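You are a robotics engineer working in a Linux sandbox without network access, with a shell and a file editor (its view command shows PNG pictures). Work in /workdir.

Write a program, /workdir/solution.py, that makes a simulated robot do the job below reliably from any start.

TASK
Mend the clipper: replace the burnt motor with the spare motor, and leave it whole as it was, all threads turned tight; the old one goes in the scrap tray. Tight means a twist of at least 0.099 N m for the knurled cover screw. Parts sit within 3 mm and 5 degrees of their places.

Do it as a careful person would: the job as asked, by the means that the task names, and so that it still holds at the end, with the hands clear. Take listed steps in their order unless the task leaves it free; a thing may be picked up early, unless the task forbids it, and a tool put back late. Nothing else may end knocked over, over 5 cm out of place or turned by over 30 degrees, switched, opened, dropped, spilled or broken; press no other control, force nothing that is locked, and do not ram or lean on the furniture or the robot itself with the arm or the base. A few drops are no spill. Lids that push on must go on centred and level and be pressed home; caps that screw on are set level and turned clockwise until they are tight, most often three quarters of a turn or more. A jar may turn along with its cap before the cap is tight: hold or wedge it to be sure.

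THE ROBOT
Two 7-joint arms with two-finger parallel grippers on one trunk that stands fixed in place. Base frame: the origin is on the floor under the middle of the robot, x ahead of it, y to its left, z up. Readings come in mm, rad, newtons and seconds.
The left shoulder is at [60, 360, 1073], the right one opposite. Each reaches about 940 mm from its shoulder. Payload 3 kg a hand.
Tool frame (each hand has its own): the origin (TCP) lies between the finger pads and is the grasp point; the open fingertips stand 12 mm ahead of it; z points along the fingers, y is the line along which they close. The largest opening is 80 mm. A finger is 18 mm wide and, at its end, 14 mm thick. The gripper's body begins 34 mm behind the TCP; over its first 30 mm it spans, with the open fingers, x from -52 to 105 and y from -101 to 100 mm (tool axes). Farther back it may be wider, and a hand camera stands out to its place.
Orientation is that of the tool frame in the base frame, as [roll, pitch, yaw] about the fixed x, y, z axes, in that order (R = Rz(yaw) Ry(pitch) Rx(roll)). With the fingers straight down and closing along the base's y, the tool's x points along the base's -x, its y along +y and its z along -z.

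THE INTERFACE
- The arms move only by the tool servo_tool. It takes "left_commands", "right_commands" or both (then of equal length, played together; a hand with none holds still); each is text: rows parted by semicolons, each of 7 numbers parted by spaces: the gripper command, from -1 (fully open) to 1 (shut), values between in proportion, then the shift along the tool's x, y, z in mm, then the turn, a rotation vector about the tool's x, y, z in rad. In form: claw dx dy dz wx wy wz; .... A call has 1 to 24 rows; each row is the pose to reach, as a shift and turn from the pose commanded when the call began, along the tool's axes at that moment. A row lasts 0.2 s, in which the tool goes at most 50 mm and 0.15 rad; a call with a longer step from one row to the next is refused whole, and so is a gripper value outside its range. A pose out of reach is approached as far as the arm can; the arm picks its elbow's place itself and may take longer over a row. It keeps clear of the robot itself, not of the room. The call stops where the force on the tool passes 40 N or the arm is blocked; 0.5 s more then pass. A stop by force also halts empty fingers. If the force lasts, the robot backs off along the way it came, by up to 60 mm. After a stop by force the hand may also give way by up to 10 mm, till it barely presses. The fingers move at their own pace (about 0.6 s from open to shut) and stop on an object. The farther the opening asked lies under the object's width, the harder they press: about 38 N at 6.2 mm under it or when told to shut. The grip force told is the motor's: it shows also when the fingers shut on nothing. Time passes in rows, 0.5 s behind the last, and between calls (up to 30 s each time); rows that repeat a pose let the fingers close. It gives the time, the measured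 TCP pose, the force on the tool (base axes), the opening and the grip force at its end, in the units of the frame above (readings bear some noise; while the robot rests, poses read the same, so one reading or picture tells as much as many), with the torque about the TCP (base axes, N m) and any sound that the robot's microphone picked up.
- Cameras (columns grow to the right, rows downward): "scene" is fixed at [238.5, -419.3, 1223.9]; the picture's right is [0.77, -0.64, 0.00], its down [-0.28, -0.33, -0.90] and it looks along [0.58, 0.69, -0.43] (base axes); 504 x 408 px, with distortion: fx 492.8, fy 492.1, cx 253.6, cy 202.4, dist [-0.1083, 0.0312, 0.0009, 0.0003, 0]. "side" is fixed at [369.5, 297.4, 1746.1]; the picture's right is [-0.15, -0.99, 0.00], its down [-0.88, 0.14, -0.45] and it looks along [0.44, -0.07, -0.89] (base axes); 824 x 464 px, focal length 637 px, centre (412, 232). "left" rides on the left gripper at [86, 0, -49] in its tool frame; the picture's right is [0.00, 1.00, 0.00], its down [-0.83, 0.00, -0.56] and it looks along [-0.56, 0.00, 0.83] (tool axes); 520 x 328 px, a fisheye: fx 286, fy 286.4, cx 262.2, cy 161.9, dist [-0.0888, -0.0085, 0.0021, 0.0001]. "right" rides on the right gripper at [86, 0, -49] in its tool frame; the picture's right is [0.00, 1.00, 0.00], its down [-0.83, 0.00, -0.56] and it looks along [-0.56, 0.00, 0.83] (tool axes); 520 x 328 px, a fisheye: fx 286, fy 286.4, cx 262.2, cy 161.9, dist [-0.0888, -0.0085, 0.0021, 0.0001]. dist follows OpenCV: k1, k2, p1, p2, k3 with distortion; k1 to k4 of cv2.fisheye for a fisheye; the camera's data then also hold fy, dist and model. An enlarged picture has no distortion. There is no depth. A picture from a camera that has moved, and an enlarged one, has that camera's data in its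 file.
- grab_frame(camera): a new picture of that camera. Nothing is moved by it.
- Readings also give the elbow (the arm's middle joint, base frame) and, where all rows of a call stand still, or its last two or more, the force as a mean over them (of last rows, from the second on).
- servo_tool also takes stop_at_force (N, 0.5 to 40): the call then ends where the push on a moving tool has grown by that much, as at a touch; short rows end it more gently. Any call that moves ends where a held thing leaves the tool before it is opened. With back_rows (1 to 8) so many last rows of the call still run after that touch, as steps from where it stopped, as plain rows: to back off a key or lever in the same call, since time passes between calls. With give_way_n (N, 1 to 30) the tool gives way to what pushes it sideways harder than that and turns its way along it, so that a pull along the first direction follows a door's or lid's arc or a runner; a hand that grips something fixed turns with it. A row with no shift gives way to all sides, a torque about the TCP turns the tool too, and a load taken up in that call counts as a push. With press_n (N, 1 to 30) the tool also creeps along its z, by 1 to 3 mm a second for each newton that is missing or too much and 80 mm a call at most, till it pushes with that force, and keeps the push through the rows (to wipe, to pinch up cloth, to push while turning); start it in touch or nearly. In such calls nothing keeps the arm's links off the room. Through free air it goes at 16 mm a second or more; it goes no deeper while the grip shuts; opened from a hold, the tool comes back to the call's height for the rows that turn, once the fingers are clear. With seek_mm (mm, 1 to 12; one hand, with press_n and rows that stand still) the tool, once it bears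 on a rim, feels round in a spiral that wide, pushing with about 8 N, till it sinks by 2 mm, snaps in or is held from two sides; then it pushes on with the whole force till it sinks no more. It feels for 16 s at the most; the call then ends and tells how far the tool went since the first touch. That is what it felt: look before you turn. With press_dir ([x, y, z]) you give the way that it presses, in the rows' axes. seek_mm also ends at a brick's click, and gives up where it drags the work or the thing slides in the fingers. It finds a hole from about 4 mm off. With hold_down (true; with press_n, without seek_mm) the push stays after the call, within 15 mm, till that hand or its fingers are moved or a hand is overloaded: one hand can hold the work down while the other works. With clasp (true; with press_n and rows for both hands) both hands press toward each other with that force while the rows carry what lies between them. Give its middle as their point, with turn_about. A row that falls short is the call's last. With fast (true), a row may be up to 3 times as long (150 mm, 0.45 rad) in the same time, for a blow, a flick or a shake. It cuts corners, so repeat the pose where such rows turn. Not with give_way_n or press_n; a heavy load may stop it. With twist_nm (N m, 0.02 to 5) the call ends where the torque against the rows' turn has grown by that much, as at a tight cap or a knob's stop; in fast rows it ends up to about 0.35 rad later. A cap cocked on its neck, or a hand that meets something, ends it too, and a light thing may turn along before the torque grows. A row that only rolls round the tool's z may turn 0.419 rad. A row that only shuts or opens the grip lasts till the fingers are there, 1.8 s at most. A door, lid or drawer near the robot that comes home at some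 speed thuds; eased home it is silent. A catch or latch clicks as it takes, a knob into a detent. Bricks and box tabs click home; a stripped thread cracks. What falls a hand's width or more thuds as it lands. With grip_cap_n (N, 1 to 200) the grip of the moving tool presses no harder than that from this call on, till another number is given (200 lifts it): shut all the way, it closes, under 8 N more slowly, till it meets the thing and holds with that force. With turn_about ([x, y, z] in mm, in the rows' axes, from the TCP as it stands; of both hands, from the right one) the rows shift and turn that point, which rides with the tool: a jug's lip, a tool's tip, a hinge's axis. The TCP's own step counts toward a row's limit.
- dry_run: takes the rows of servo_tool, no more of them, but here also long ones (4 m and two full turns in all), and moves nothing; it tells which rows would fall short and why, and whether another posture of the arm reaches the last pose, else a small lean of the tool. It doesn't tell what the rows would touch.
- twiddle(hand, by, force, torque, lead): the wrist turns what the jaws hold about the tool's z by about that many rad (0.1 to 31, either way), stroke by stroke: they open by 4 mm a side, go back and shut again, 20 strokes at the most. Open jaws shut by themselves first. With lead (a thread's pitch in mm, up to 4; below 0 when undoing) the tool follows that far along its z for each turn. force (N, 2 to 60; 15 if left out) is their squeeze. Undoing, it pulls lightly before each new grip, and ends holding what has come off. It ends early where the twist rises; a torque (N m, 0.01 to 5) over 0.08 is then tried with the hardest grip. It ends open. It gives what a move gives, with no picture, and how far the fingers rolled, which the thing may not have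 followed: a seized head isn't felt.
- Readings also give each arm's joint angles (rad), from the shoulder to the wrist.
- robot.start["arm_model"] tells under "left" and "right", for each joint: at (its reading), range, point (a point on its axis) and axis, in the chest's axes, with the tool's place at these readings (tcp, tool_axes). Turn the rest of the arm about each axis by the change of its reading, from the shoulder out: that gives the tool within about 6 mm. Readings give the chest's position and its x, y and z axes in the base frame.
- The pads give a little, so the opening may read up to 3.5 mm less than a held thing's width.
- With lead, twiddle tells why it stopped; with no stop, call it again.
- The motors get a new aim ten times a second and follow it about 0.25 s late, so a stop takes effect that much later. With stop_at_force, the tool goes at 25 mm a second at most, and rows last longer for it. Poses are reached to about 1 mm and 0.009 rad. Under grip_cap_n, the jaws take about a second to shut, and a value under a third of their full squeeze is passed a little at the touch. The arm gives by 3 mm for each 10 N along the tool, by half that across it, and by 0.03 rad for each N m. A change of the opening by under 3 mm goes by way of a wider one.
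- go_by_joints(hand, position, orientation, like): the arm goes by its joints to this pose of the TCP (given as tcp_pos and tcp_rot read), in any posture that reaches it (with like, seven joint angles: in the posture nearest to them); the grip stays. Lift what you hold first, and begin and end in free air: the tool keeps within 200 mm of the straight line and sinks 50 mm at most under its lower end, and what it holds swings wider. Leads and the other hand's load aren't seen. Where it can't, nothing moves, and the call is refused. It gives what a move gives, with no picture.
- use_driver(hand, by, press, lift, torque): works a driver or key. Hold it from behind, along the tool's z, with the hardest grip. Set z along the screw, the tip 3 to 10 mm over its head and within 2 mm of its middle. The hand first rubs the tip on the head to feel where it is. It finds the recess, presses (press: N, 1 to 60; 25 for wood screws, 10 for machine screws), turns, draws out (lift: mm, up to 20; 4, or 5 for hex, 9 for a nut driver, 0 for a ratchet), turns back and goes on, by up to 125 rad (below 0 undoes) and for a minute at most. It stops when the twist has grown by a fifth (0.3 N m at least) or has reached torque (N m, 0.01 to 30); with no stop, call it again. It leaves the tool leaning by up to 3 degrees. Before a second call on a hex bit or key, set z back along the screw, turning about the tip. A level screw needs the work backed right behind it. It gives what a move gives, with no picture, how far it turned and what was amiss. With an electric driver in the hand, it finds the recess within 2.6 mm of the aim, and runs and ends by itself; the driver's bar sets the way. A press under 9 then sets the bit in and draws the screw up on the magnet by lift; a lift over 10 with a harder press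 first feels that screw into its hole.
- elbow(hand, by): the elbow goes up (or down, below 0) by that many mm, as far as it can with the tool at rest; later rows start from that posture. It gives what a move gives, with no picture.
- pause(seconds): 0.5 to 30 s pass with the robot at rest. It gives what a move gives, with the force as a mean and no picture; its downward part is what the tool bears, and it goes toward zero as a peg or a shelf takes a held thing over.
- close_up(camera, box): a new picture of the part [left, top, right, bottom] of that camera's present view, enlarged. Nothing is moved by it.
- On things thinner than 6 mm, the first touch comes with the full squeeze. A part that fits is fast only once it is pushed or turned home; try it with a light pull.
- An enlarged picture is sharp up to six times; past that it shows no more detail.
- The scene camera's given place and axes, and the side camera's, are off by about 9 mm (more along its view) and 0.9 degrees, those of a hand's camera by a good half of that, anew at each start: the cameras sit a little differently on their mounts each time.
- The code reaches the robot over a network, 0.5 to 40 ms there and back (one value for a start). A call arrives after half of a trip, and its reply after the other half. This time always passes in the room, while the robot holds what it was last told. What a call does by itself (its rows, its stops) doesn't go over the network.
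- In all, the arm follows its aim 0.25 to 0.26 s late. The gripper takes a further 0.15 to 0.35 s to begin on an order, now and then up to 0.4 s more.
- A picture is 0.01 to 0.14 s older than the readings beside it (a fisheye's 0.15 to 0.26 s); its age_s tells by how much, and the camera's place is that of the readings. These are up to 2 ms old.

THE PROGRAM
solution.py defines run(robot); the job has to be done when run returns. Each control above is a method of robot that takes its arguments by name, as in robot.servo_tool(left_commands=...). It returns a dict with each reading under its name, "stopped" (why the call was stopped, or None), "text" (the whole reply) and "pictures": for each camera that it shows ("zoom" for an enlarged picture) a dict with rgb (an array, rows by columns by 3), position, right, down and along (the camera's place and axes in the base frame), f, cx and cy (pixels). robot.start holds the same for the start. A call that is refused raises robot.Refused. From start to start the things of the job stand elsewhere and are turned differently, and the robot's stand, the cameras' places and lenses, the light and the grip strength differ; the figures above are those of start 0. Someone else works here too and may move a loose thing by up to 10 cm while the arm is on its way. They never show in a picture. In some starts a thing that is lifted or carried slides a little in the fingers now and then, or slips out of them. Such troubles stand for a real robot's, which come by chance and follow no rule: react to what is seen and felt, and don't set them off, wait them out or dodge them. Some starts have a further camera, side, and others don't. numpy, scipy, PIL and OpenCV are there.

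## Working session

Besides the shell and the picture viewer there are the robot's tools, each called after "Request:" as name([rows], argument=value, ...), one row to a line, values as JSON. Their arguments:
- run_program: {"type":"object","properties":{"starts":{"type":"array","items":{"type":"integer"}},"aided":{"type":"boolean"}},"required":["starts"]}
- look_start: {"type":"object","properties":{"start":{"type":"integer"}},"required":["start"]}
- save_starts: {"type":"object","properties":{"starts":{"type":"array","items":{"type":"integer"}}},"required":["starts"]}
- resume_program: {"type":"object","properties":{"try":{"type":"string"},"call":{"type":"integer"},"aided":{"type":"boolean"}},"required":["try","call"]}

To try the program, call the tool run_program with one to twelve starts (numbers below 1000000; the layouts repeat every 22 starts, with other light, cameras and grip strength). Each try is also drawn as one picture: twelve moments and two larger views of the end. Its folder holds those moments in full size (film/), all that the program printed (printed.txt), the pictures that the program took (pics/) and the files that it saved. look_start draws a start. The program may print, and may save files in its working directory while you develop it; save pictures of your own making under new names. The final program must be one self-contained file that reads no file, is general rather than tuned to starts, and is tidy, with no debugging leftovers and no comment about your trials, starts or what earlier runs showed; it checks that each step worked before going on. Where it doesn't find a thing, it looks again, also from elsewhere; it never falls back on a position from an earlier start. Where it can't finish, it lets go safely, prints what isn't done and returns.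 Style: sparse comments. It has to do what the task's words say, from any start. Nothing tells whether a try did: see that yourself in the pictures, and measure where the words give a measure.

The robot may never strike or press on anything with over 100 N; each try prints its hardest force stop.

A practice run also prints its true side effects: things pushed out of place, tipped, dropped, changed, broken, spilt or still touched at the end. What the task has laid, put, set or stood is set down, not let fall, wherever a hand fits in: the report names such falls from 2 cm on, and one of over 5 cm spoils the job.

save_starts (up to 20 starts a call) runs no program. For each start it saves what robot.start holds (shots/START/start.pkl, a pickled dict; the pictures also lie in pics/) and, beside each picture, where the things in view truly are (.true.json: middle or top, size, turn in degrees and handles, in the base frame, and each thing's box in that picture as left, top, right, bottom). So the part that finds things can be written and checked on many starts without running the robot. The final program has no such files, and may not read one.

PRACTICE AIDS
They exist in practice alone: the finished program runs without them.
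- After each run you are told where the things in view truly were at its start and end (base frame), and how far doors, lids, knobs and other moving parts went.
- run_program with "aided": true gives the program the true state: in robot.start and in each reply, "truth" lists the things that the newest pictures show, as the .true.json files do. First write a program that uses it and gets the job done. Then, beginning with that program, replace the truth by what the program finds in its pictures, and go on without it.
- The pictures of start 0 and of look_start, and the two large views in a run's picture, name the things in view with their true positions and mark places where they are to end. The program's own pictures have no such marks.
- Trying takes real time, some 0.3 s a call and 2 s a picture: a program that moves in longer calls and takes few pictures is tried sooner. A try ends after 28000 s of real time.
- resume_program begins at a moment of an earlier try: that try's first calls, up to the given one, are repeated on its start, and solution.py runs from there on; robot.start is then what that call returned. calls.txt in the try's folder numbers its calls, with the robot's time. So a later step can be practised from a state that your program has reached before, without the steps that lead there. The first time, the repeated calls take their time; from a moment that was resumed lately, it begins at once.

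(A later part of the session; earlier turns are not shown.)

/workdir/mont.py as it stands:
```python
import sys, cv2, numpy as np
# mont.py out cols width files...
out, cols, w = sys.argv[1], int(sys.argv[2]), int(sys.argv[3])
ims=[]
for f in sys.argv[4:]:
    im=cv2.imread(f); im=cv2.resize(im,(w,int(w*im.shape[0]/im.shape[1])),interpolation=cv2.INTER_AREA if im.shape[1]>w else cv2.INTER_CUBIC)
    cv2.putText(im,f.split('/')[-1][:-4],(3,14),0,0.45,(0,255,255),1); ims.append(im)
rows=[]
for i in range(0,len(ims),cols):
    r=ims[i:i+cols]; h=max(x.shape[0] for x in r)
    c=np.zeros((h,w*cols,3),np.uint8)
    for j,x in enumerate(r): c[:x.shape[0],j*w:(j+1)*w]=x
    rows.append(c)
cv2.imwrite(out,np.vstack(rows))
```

View /workdir/v/a.png

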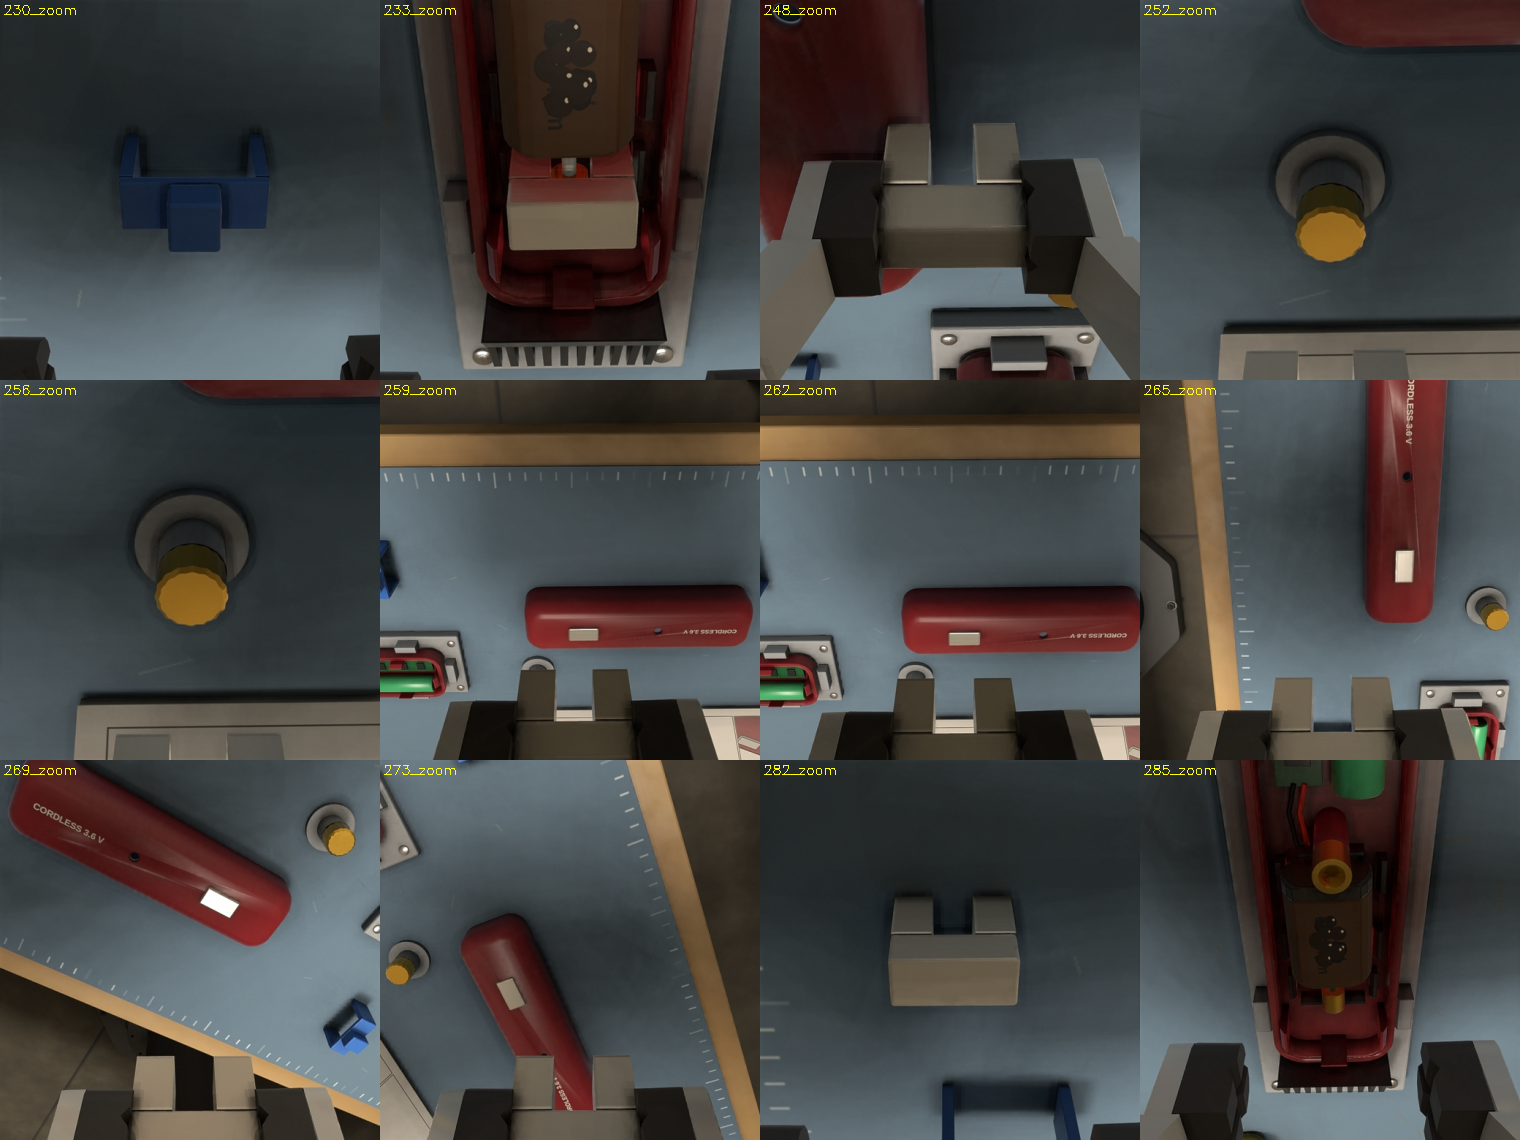

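Request:
run_program(starts=[232,233,234,235,236,237,238,239,240,241], aided=false)

```text
start 232: the program ran to its end; ended at 817 s after 539 calls; force stops 0; side effects: none; picture: runs/053_start232/film.png
truly, at the start (base frame, mm): spare motor middle [801.0, -19.0, 752.0], turned -58.0 degrees; clipper cover middle [790.0, 220.0, 778.0], turned -90.0 degrees; knurled cover screw middle [790.0, 234.0, 790.0], turned -90.0 degrees; scrap tray top [702.0, -9.0, 746.0], turned 95.0 degrees; scrap tray middle [702.0, -9.0, 753.0], turned 95.0 degrees; hair clipper body middle [790.0, 205.0, 768.0], turned -90.0 degrees; leaflet middle [941.0, 458.0, 875.0], turned -91.0 degrees
truly, at the end (base frame, mm): spare motor middle [790.0, 195.0, 764.0], turned -89.0 degrees; clipper cover middle [790.0, 219.0, 778.0], turned -90.0 degrees; knurled cover screw middle [790.0, 233.0, 790.0], turned 42.0 degrees; burnt motor middle [702.0, -9.0, 756.0], turned -70.0 degrees; scrap tray top [702.0, -9.0, 746.0], turned 95.0 degrees
The clipper is mended.

start 233: the program ran to its end; ended at 758 s after 439 calls; force stops 0; side effects: none; picture: runs/053_start233/film.png
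truly, at the start (base frame, mm): spare motor middle [731.0, -176.0, 752.0], turned 165.0 degrees; clipper cover middle [690.0, 70.0, 778.0], turned -90.0 degrees; knurled cover screw middle [690.0, 84.0, 790.0], turned -90.0 degrees; scrap tray top [650.0, -275.0, 746.0], turned -90.0 degrees; hair clipper body middle [690.0, 55.0, 768.0], turned -90.0 degrees; scrap tray middle [650.0, -275.0, 753.0], turned -90.0 degrees; leaflet middle [823.0, 393.0, 875.0], turned -91.0 degrees
truly, at the end (base frame, mm): spare motor middle [691.0, 44.0, 764.0], turned -89.0 degrees; clipper cover middle [690.0, 68.0, 778.0], turned -89.0 degrees; knurled cover screw middle [690.0, 82.0, 790.0], turned -36.0 degrees; burnt motor middle [650.0, -275.0, 756.0], turned -135.0 degrees; scrap tray top [650.0, -275.0, 746.0], turned -90.0 degrees; scrap tray middle [650.0, -275.0, 753.0], turned -90.0 degrees; leaflet middle [823.0, 393.0, 875.0], turned -91.0 degrees
The clipper is mended.

start 234: the program ran to its end; ended at 776 s after 505 calls; force stops 0; side effects: none; picture: runs/053_start234/film.png
truly, at the start (base frame, mm): spare motor middle [790.0, -56.0, 752.0], turned -118.0 degrees; clipper cover middle [690.0, 120.0, 778.0], turned -90.0 degrees; knurled cover screw middle [690.0, 134.0, 790.0], turned -90.0 degrees; scrap tray top [650.0, -225.0, 746.0], turned -90.0 degrees; hair clipper body middle [690.0, 105.0, 768.0], turned -90.0 degrees; leaflet middle [811.0, 446.0, 875.0], turned -89.0 degrees; scrap tray middle [650.0, -225.0, 753.0], turned -90.0 degrees
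truly, at the end (base frame, mm): spare motor middle [690.0, 95.0, 764.0], turned -88.0 degrees; clipper cover middle [690.0, 119.0, 778.0], turned -90.0 degrees; knurled cover screw middle [690.0, 133.0, 790.0], turned -23.0 degrees; burnt motor middle [649.0, -210.0, 756.0], turned -45.0 degrees; scrap tray top [650.0, -225.0, 746.0], turned -90.0 degrees; scrap tray middle [650.0, -225.0, 753.0], turned -90.0 degrees; leaflet middle [811.0, 446.0, 875.0], turned -89.0 degrees
The clipper is mended.

start 235: the program ran to its end; ended at 696 s after 399 calls; force stops 0; side effects: none; picture: runs/053_start235/film.png
truly, at the start (base frame, mm): spare motor middle [830.0, 25.0, 752.0], turned -84.0 degrees; clipper cover middle [740.0, 120.0, 778.0], turned -90.0 degrees; knurled cover screw middle [740.0, 134.0, 790.0], turned -90.0 degrees; scrap tray top [743.0, -120.0, 746.0], turned -117.0 degrees; scrap tray middle [743.0, -120.0, 753.0], turned -117.0 degrees; hair clipper body middle [740.0, 105.0, 768.0], turned -90.0 degrees
truly, at the end (base frame, mm): spare motor middle [740.0, 97.0, 764.0], turned -90.0 degrees; clipper cover middle [740.0, 120.0, 778.0], turned -90.0 degrees; knurled cover screw middle [740.0, 134.0, 790.0], turned -24.0 degrees; burnt motor middle [743.0, -120.0, 756.0], turned -57.0 degrees; scrap tray top [743.0, -120.0, 746.0], turned -117.0 degrees
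The clipper is mended.

start 236: the program ran to its end; ended at 709 s after 406 calls; force stops 0; side effects: none; picture: runs/053_start236/film.png
truly, at the start (base frame, mm): spare motor middle [693.0, 62.0, 752.0], turned -6.0 degrees; clipper cover middle [590.0, 120.0, 778.0], turned -90.0 degrees; knurled cover screw middle [590.0, 134.0, 790.0], turned -90.0 degrees; scrap tray top [550.0, -225.0, 746.0], turned -90.0 degrees; scrap tray middle [550.0, -225.0, 753.0], turned -90.0 degrees; leaflet middle [739.0, 420.0, 875.0], turned -90.0 degrees; hair clipper body middle [590.0, 105.0, 768.0], turned -90.0 degrees
truly, at the end (base frame, mm): spare motor middle [590.0, 95.0, 764.0], turned -89.0 degrees; clipper cover middle [590.0, 119.0, 778.0], turned -90.0 degrees; knurled cover screw middle [590.0, 133.0, 790.0], turned -40.0 degrees; burnt motor middle [550.0, -226.0, 756.0], turned -90.0 degrees; scrap tray top [550.0, -225.0, 746.0], turned -90.0 degrees; leaflet middle [739.0, 420.0, 875.0], turned -90.0 degrees; scrap tray middle [550.0, -225.0, 753.0], turned -90.0 degrees; insulating tape middle [770.0, -420.0, 749.0], turned -90.0 degrees
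The clipper is mended.

start 237: the program ran to its end; ended at 790 s after 474 calls; force stops 0; side effects: none; picture: runs/053_start237/film.png
truly, at the start (base frame, mm): spare motor middle [730.0, 33.0, 752.0], turned 174.0 degrees; clipper cover middle [840.0, 220.0, 778.0], turned -90.0 degrees; knurled cover screw middle [840.0, 234.0, 790.0], turned -90.0 degrees; scrap tray top [854.0, -3.0, 746.0], turned -162.0 degrees
truly, at the end (base frame, mm): spare motor middle [839.0, 196.0, 764.0], turned -89.0 degrees; clipper cover middle [840.0, 220.0, 778.0], turned -90.0 degrees; knurled cover screw middle [840.0, 234.0, 790.0], turned -9.0 degrees; burnt motor middle [841.0, -7.0, 756.0], turned 18.0 degrees; scrap tray top [854.0, -3.0, 746.0], turned -162.0 degrees
The clipper is mended.

start 238: the program ran to its end; ended at 814 s after 528 calls; force stops 0; side effects: none; picture: runs/053_start238/film.png
truly, at the start (base frame, mm): spare motor middle [821.0, -38.0, 752.0], turned 90.0 degrees; clipper cover middle [740.0, 120.0, 778.0], turned -90.0 degrees; knurled cover screw middle [740.0, 134.0, 790.0], turned -90.0 degrees; scrap tray top [676.0, -124.0, 746.0], turned 177.0 degrees; scrap tray middle [676.0, -124.0, 753.0], turned 177.0 degrees; leaflet middle [896.0, 418.0, 875.0], turned -90.0 degrees; hair clipper body middle [740.0, 105.0, 768.0], turned -90.0 degrees
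truly, at the end (base frame, mm): spare motor middle [741.0, 94.0, 764.0], turned -90.0 degrees; clipper cover middle [740.0, 118.0, 778.0], turned -90.0 degrees; knurled cover screw middle [740.0, 133.0, 790.0], turned -8.0 degrees; burnt motor middle [676.0, -124.0, 756.0], turned -78.0 degrees; scrap tray top [676.0, -124.0, 746.0], turned 177.0 degrees
The clipper is mended.

start 239: the program ran to its end; ended at 767 s after 454 calls; force stops 0; side effects: none; picture: runs/053_start239/film.png
truly, at the start (base frame, mm): spare motor middle [847.0, 9.0, 752.0], turned 68.0 degrees; clipper cover middle [790.0, 170.0, 778.0], turned -90.0 degrees; knurled cover screw middle [790.0, 184.0, 790.0], turned -90.0 degrees; scrap tray top [750.0, -175.0, 746.0], turned -90.0 degrees; scrap tray middle [750.0, -175.0, 753.0], turned -90.0 degrees; hair clipper body middle [790.0, 155.0, 768.0], turned -90.0 degrees
truly, at the end (base frame, mm): spare motor middle [790.0, 146.0, 764.0], turned -90.0 degrees; clipper cover middle [790.0, 170.0, 778.0], turned -90.0 degrees; knurled cover screw middle [790.0, 183.0, 790.0], turned -24.0 degrees; burnt motor middle [749.0, -177.0, 756.0], turned -105.0 degrees; scrap tray top [750.0, -175.0, 746.0], turned -90.0 degrees
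The clipper is mended.

start 240: the program ran to its end; ended at 731 s after 407 calls; force stops 0; side effects: none; picture: runs/053_start240/film.png
truly, at the start (base frame, mm): spare motor middle [732.0, -46.0, 752.0], turned 158.0 degrees; clipper cover middle [790.0, 170.0, 778.0], turned -90.0 degrees; knurled cover screw middle [790.0, 184.0, 790.0], turned -90.0 degrees; scrap tray top [814.0, -146.0, 746.0], turned -175.0 degrees; scrap tray middle [814.0, -146.0, 753.0], turned -175.0 degrees; hair clipper body middle [790.0, 155.0, 768.0], turned -90.0 degrees
truly, at the end (base frame, mm): spare motor middle [790.0, 146.0, 764.0], turned -89.0 degrees; clipper cover middle [790.0, 170.0, 778.0], turned -89.0 degrees; knurled cover screw middle [790.0, 184.0, 790.0], turned -23.0 degrees; burnt motor middle [814.0, -147.0, 756.0], turned -40.0 degrees; scrap tray top [814.0, -146.0, 746.0], turned -175.0 degrees
The clipper is mended.

start 241: the program ran to its end; ended at 739 s after 427 calls; force stops 0; side effects: none; picture: runs/053_start241/film.png
truly, at the start (base frame, mm): spare motor middle [733.0, 146.0, 752.0], turned -128.0 degrees; clipper cover middle [840.0, 220.0, 778.0], turned -90.0 degrees; knurled cover screw middle [840.0, 234.0, 790.0], turned -90.0 degrees; scrap tray top [800.0, -125.0, 746.0], turned -90.0 degrees; scrap tray middle [800.0, -125.0, 753.0], turned -90.0 degrees; hair clipper body middle [840.0, 205.0, 768.0], turned -90.0 degrees
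truly, at the end (base frame, mm): spare motor middle [840.0, 194.0, 764.0], turned -90.0 degrees; clipper cover middle [840.0, 218.0, 778.0], turned -90.0 degrees; knurled cover screw middle [840.0, 232.0, 790.0], turned -9.0 degrees; burnt motor middle [800.0, -125.0, 756.0], turned -90.0 degrees; scrap tray top [800.0, -125.0, 746.0], turned -90.0 degrees
The clipper is mended.
```

```bash
cd /workdir; md5sum solution.py runs/05[23]_start*/solution.py | awk '{print $1}' | sort | uniq -c; F=""; G=""; for s in 232 233 234 235 236 237 238 239 240 241; do d=runs/053_start$s; echo $s twiddles $(grep -c twiddle $d/calls.txt) "| $(cat $d/printed.txt | tr '\n' ';')"; F="$F $(ls $d/pics/*zoom.png | tail -10 | head -1)"; G="$G $(ls $d/pics/*zoom.png | tail -1)"; done; python3 mont.py v/a.png 5 330 $F $G; grep -n "#" solution.py | cut -c1-150
```

```text
     23 58a66bd82d0dc3f482bbd8e2893cbcd3
232 twiddles 2 | The clipper is mended.;
233 twiddles 2 | The clipper is mended.;
234 twiddles 2 | The clipper is mended.;
235 twiddles 2 | The clipper is mended.;
236 twiddles 2 | The clipper is mended.;
237 twiddles 2 | The clipper is mended.;
238 twiddles 2 | The clipper is mended.;
239 twiddles 2 | The clipper is mended.;
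240 twiddles 2 | The clipper is mended.;
241 twiddles 2 | The clipper is mended.;
33:# Poses
87:# Shapes
160:# Pictures
342:# The things of the job. Each has x toward the comb and its origin under its middle.
344:# Colours: log(red / green) and log(blue / green) against those of the mat, and their spread.
352:    axis: np.ndarray  # along which the fingers close
355:    play: float = 15  # how much wider the fingers open
356:    lift: float = 2  # how much higher they may take it
357:    roll: float = 0  # how far they may lean sideways, in degrees
359:    face: tuple = None  # half the size of what the pads can bear on
360:    skew: float = 0  # how far the fingers turn the part on the mat as they shut, in degrees
449:# The clipper's origin is on the mat, under the middle of the motor's can.
465:# Arms
647:        # The camera's place is reckoned from the tool's reading, so that both share their errors.
653:# What is known of the bench
656:FAINT, LIKELY, SURE = 0.38, 0.5, 0.68  # scores of a model in pictures
693:        # The card shows clippers too, and a half-hidden one may fit as well as the real one.
804:            # Its ends show either as the edges of its face or as those of its foot.
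899:        if part is COVER and score < SURE:  # its sides fit anywhere along its length, either way round
931:        skip = [] if part is SCREW else [TRAY]  # the tray's yellow passes for brass
950:# The job
956:TIGHT = 0.14  # the 0.099 N m asked for, and room for the reading's noise
957:LIFTED_CLIPPER = 1.2  # a load above this means that the whole clipper hangs on the part
958:AWKWARD = 40  # a plan's cost at which a stop on the mat is worth a thought
959:PATIENCE = 7200  # seconds
960:MOTOR_GAP = 2  # the fingers meet the clipper's rim with the motor this far above its seat
1014:        self.spoilt = []  # tool poses at which something went wrong
1017:    # Getting about
1075:    # Finding things
1209:    # Places: lists of (cost, pose), the best first
1244:            # A part that lies on its side is easiest to right with its top toward the robot.
1263:    # Planning
1442:                    self.hunt(part)  # its two ends look alike from below
1455:    # Taking and leaving
1608:    # The screw
1699:    # The steps
```

View /workdir/v/a.png

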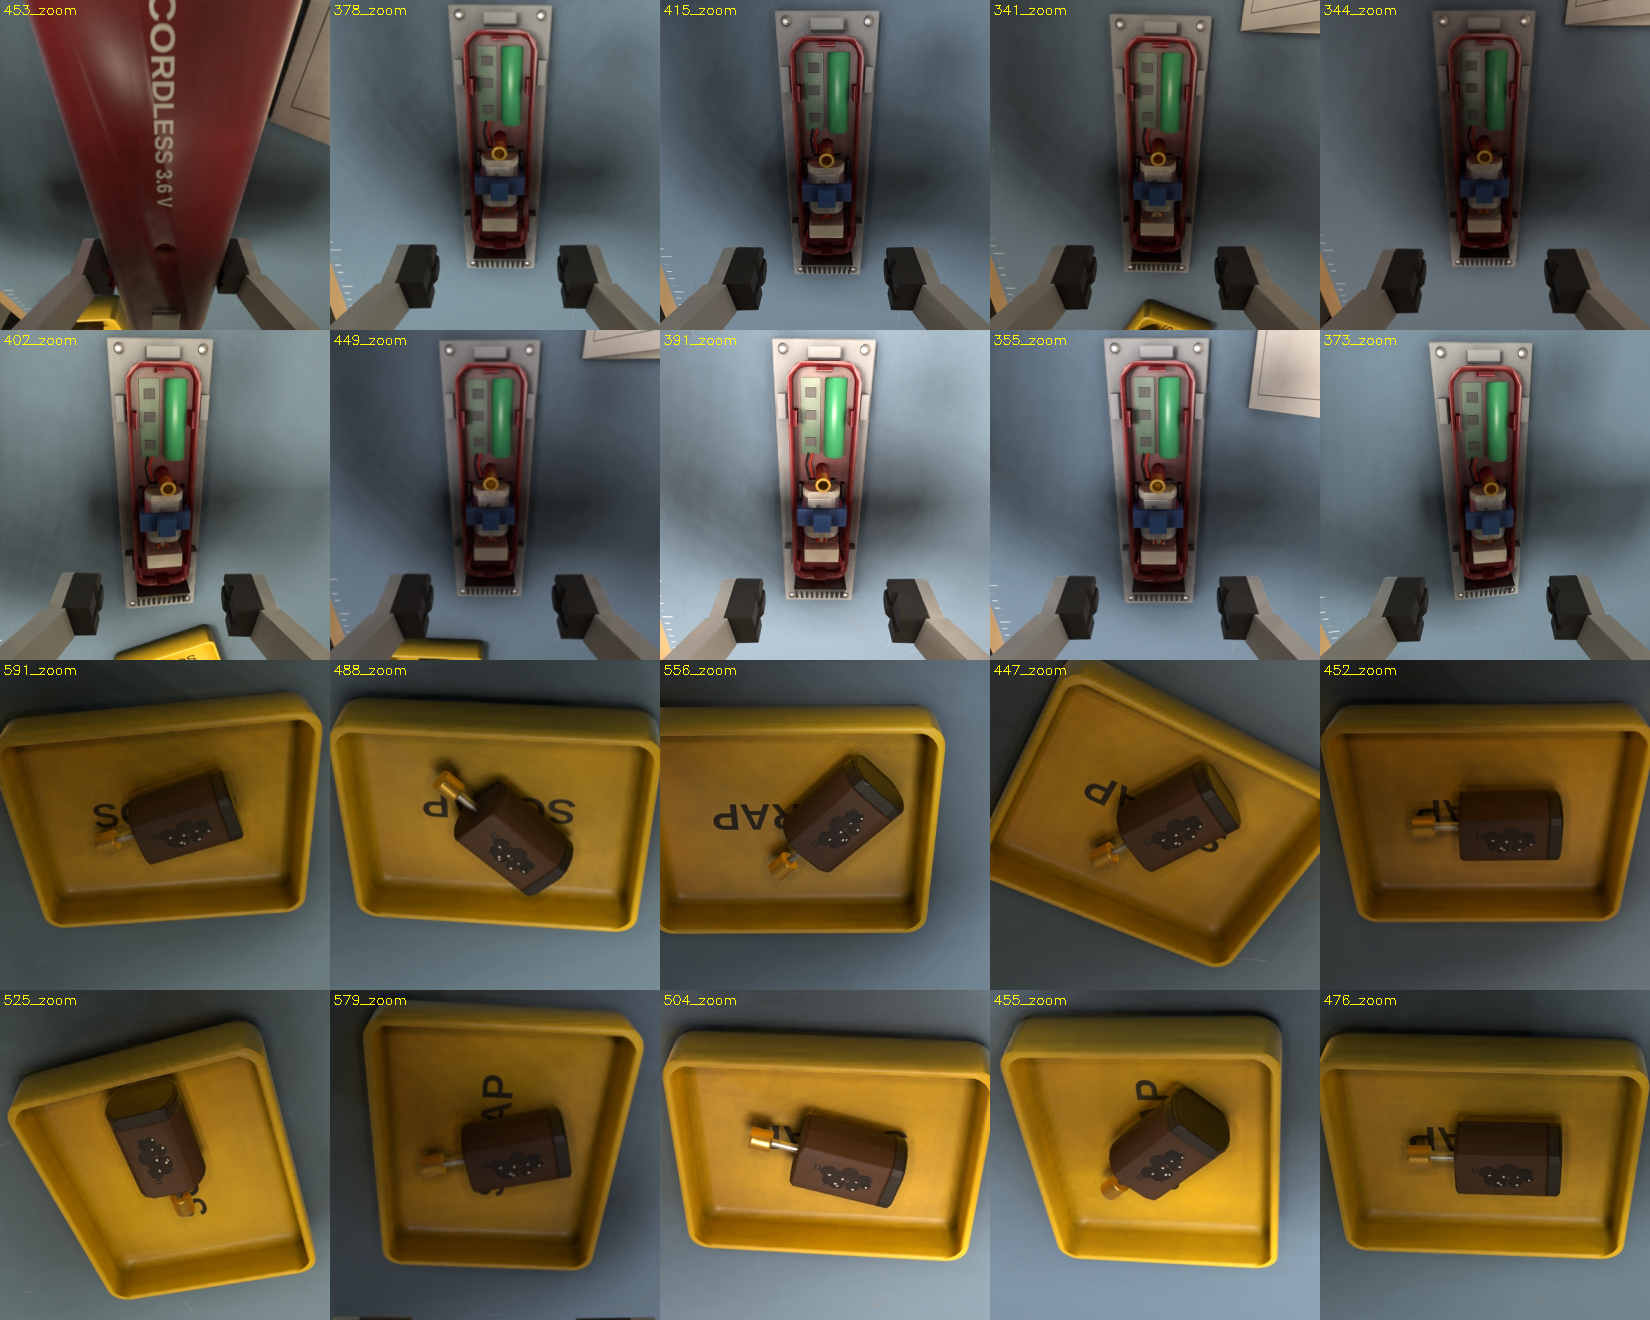

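View /workdir/runs/053_start241/film.png

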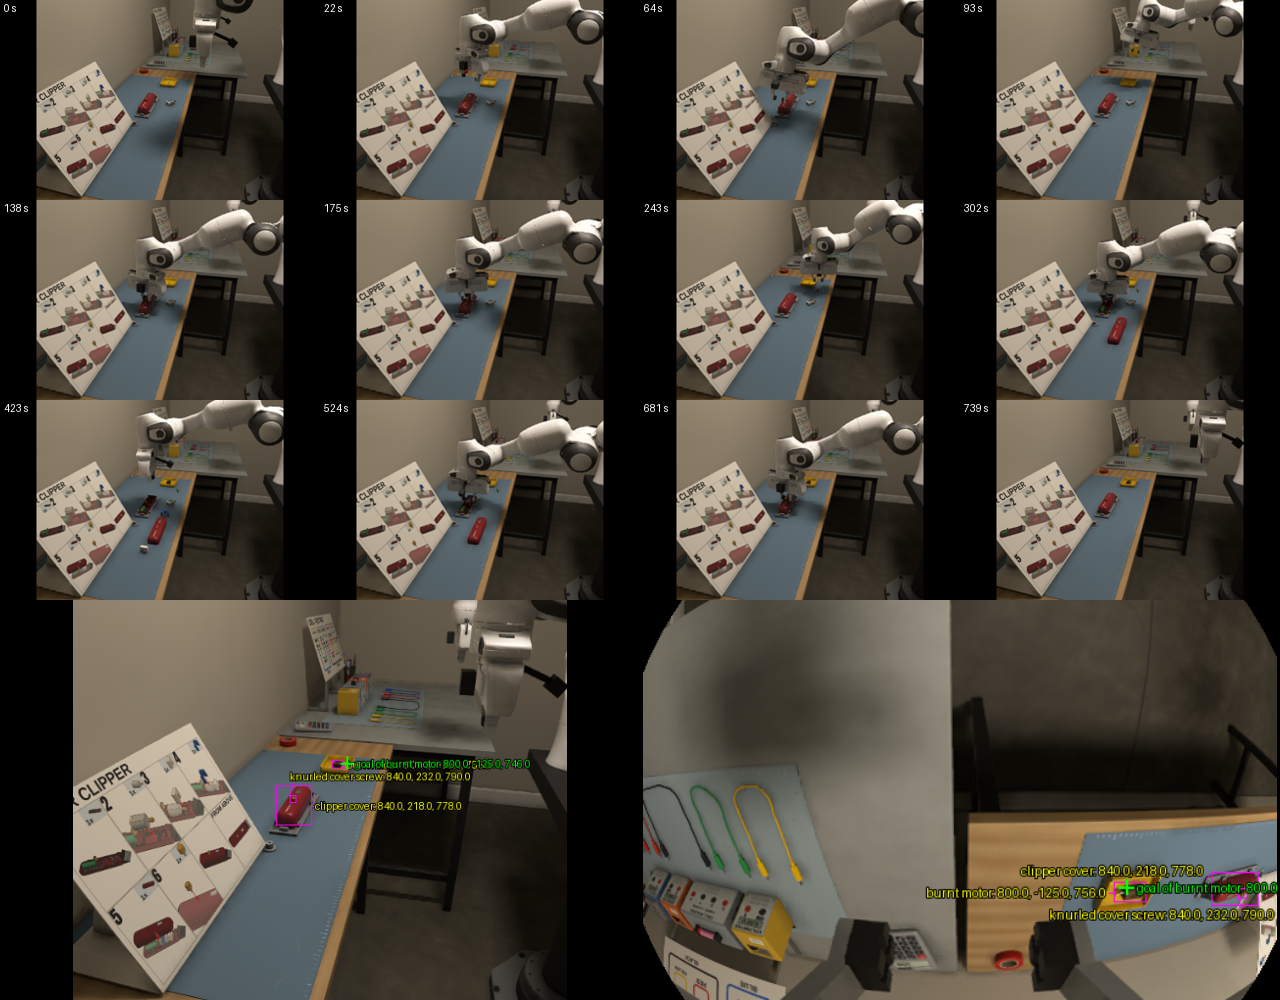

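```bash
cd /workdir && python3 mont.py v/a.png 5 320 $(ls runs/053_start232/pics/*zoom.png | tail -15); awk '$2>560 && $2<700' runs/053_start232/calls.txt | awk '{printf "%s:%s:%s ", $1, $2, substr($4,1,5)}'
```

```text
361:561.6:servo 362:562.7:pause 363:562.7:close 364:565.6:servo 365:566.6:pause 366:566.6:close 367:567.9:servo 368:568.6:servo 369:570.2:servo 370:571.5:servo 371:572.2:servo 372:574.1:servo 373:575.2:servo 374:579.4:servo 375:580.5:pause 376:580.5:close 377:582.1:servo 378:582.8:servo 379:583.5:servo 380:584.7:servo 381:585.7:pause 382:585.8:close 383:586.5:servo 384:587.5:servo 385:588.2:servo 386:589.4:servo 387:590.5:pause 388:590.5:close 389:591.3:servo 390:592.2:servo 391:593.0:servo 392:593.7:servo 393:594.4:servo 394:595.1:servo 395:597.1:servo 396:598.1:pause 397:598.1:close 398:599.3:servo 399:600.2:servo 400:601.0:servo 401:601.7:servo 402:602.5:servo 403:603.2:servo 404:604.5:servo 405:605.6:pause 406:605.6:close 407:606.4:servo 408:607.3:servo 409:608.0:servo 410:608.8:servo 411:609.5:servo 412:610.2:servo 413:611.0:servo 414:611.7:servo 415:613.1:servo 416:614.1:pause 417:614.2:close 418:615.0:servo 419:615.9:servo 420:616.6:servo 421:618.0:servo 422:619.0:pause 423:619.0:close 424:619.8:servo 425:620.9:servo 426:621.6:servo 427:622.4:servo 428:623.1:servo 429:623.8:servo 430:626.3:servo 431:627.7:servo 432:628.8:servo 433:630.3:servo 434:631.4:pause 435:631.4:close 436:635.7:servo 437:636.7:pause 438:636.7:close 439:638.0:servo 440:638.7:servo 441:640.2:servo 442:641.6:servo 443:642.3:servo 444:643.6:servo 445:644.8:servo 446:647.8:servo 447:648.8:pause 448:648.8:close 449:650.4:servo 450:651.2:servo 451:651.9:servo 452:652.6:servo 453:655.0:servo 454:656.3:servo 455:657.8:servo 456:658.8:pause 457:658.9:close 458:661.7:servo 459:662.7:pause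 460:662.7:close 461:664.0:servo 462:665.3:servo 463:667.0:servo 464:667.8:servo 465:668.5:servo 466:670.6:servo 467:672.9:servo 468:673.7:servo 469:675.8:servo 470:678.1:servo 471:678.9:servo 472:679.6:servo 473:680.3:servo 474:681.1:servo 475:681.8:servo 476:684.1:servo 477:686.2:servo 478:687.0:servo 479:687.7:servo 480:690.0:servo 481:692.4:servo 482:694.6:servo 483:696.9:servo 484:699.4:servo 
```

View /workdir/v/a.png

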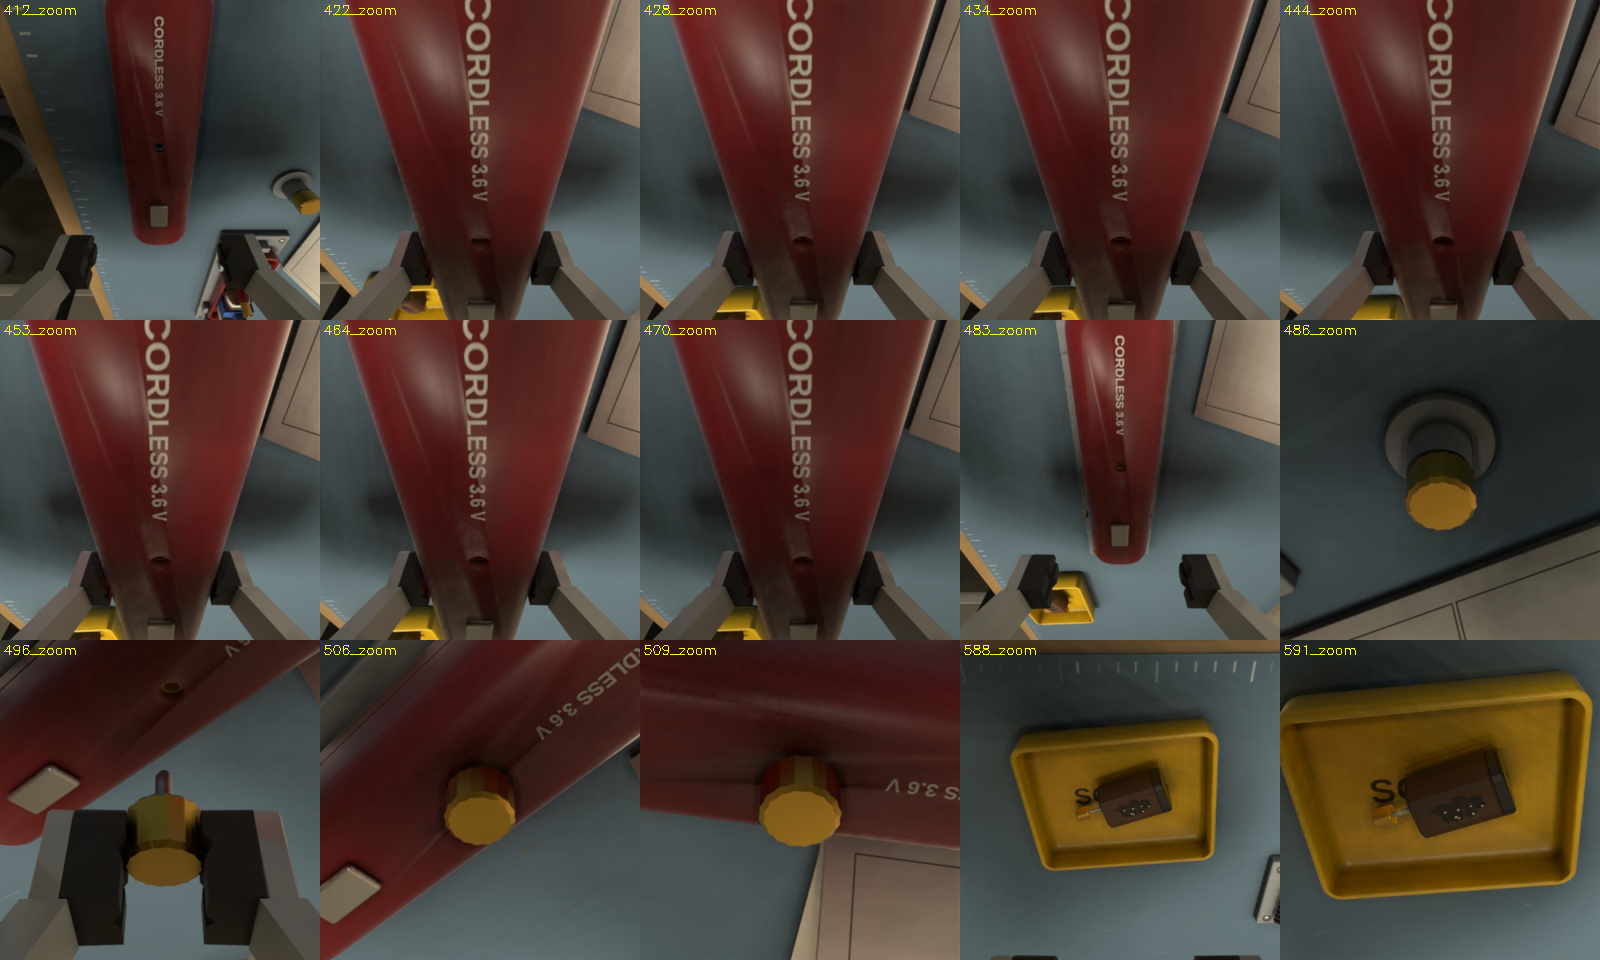

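```bash
cd /workdir && python3 mont.py v/a.png 2 520 $(ls runs/053_start232/pics/*zoom.png | tail -17 | head -2); cmp solution.py old/solution_052.py && echo unchanged
```

```text
unchanged
```

View /workdir/v/a.png

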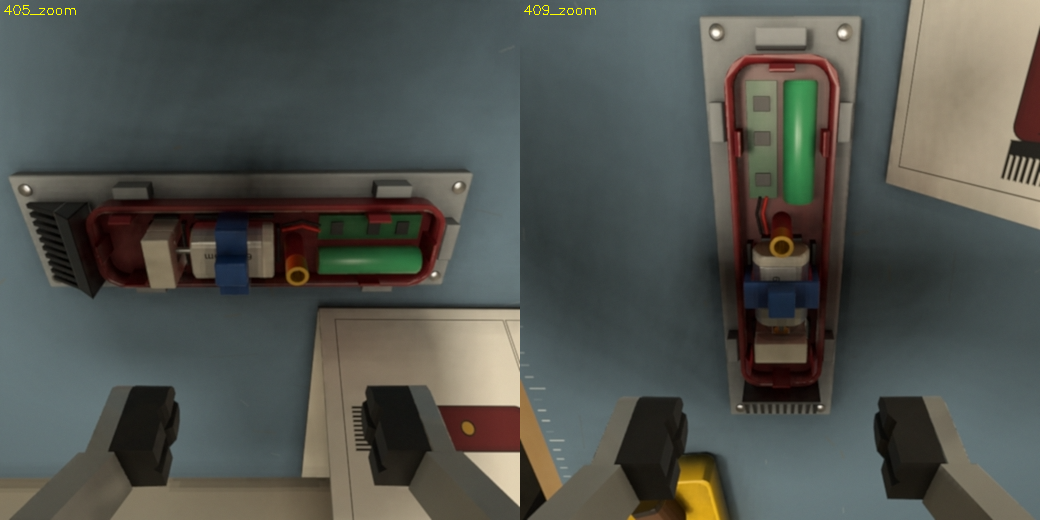

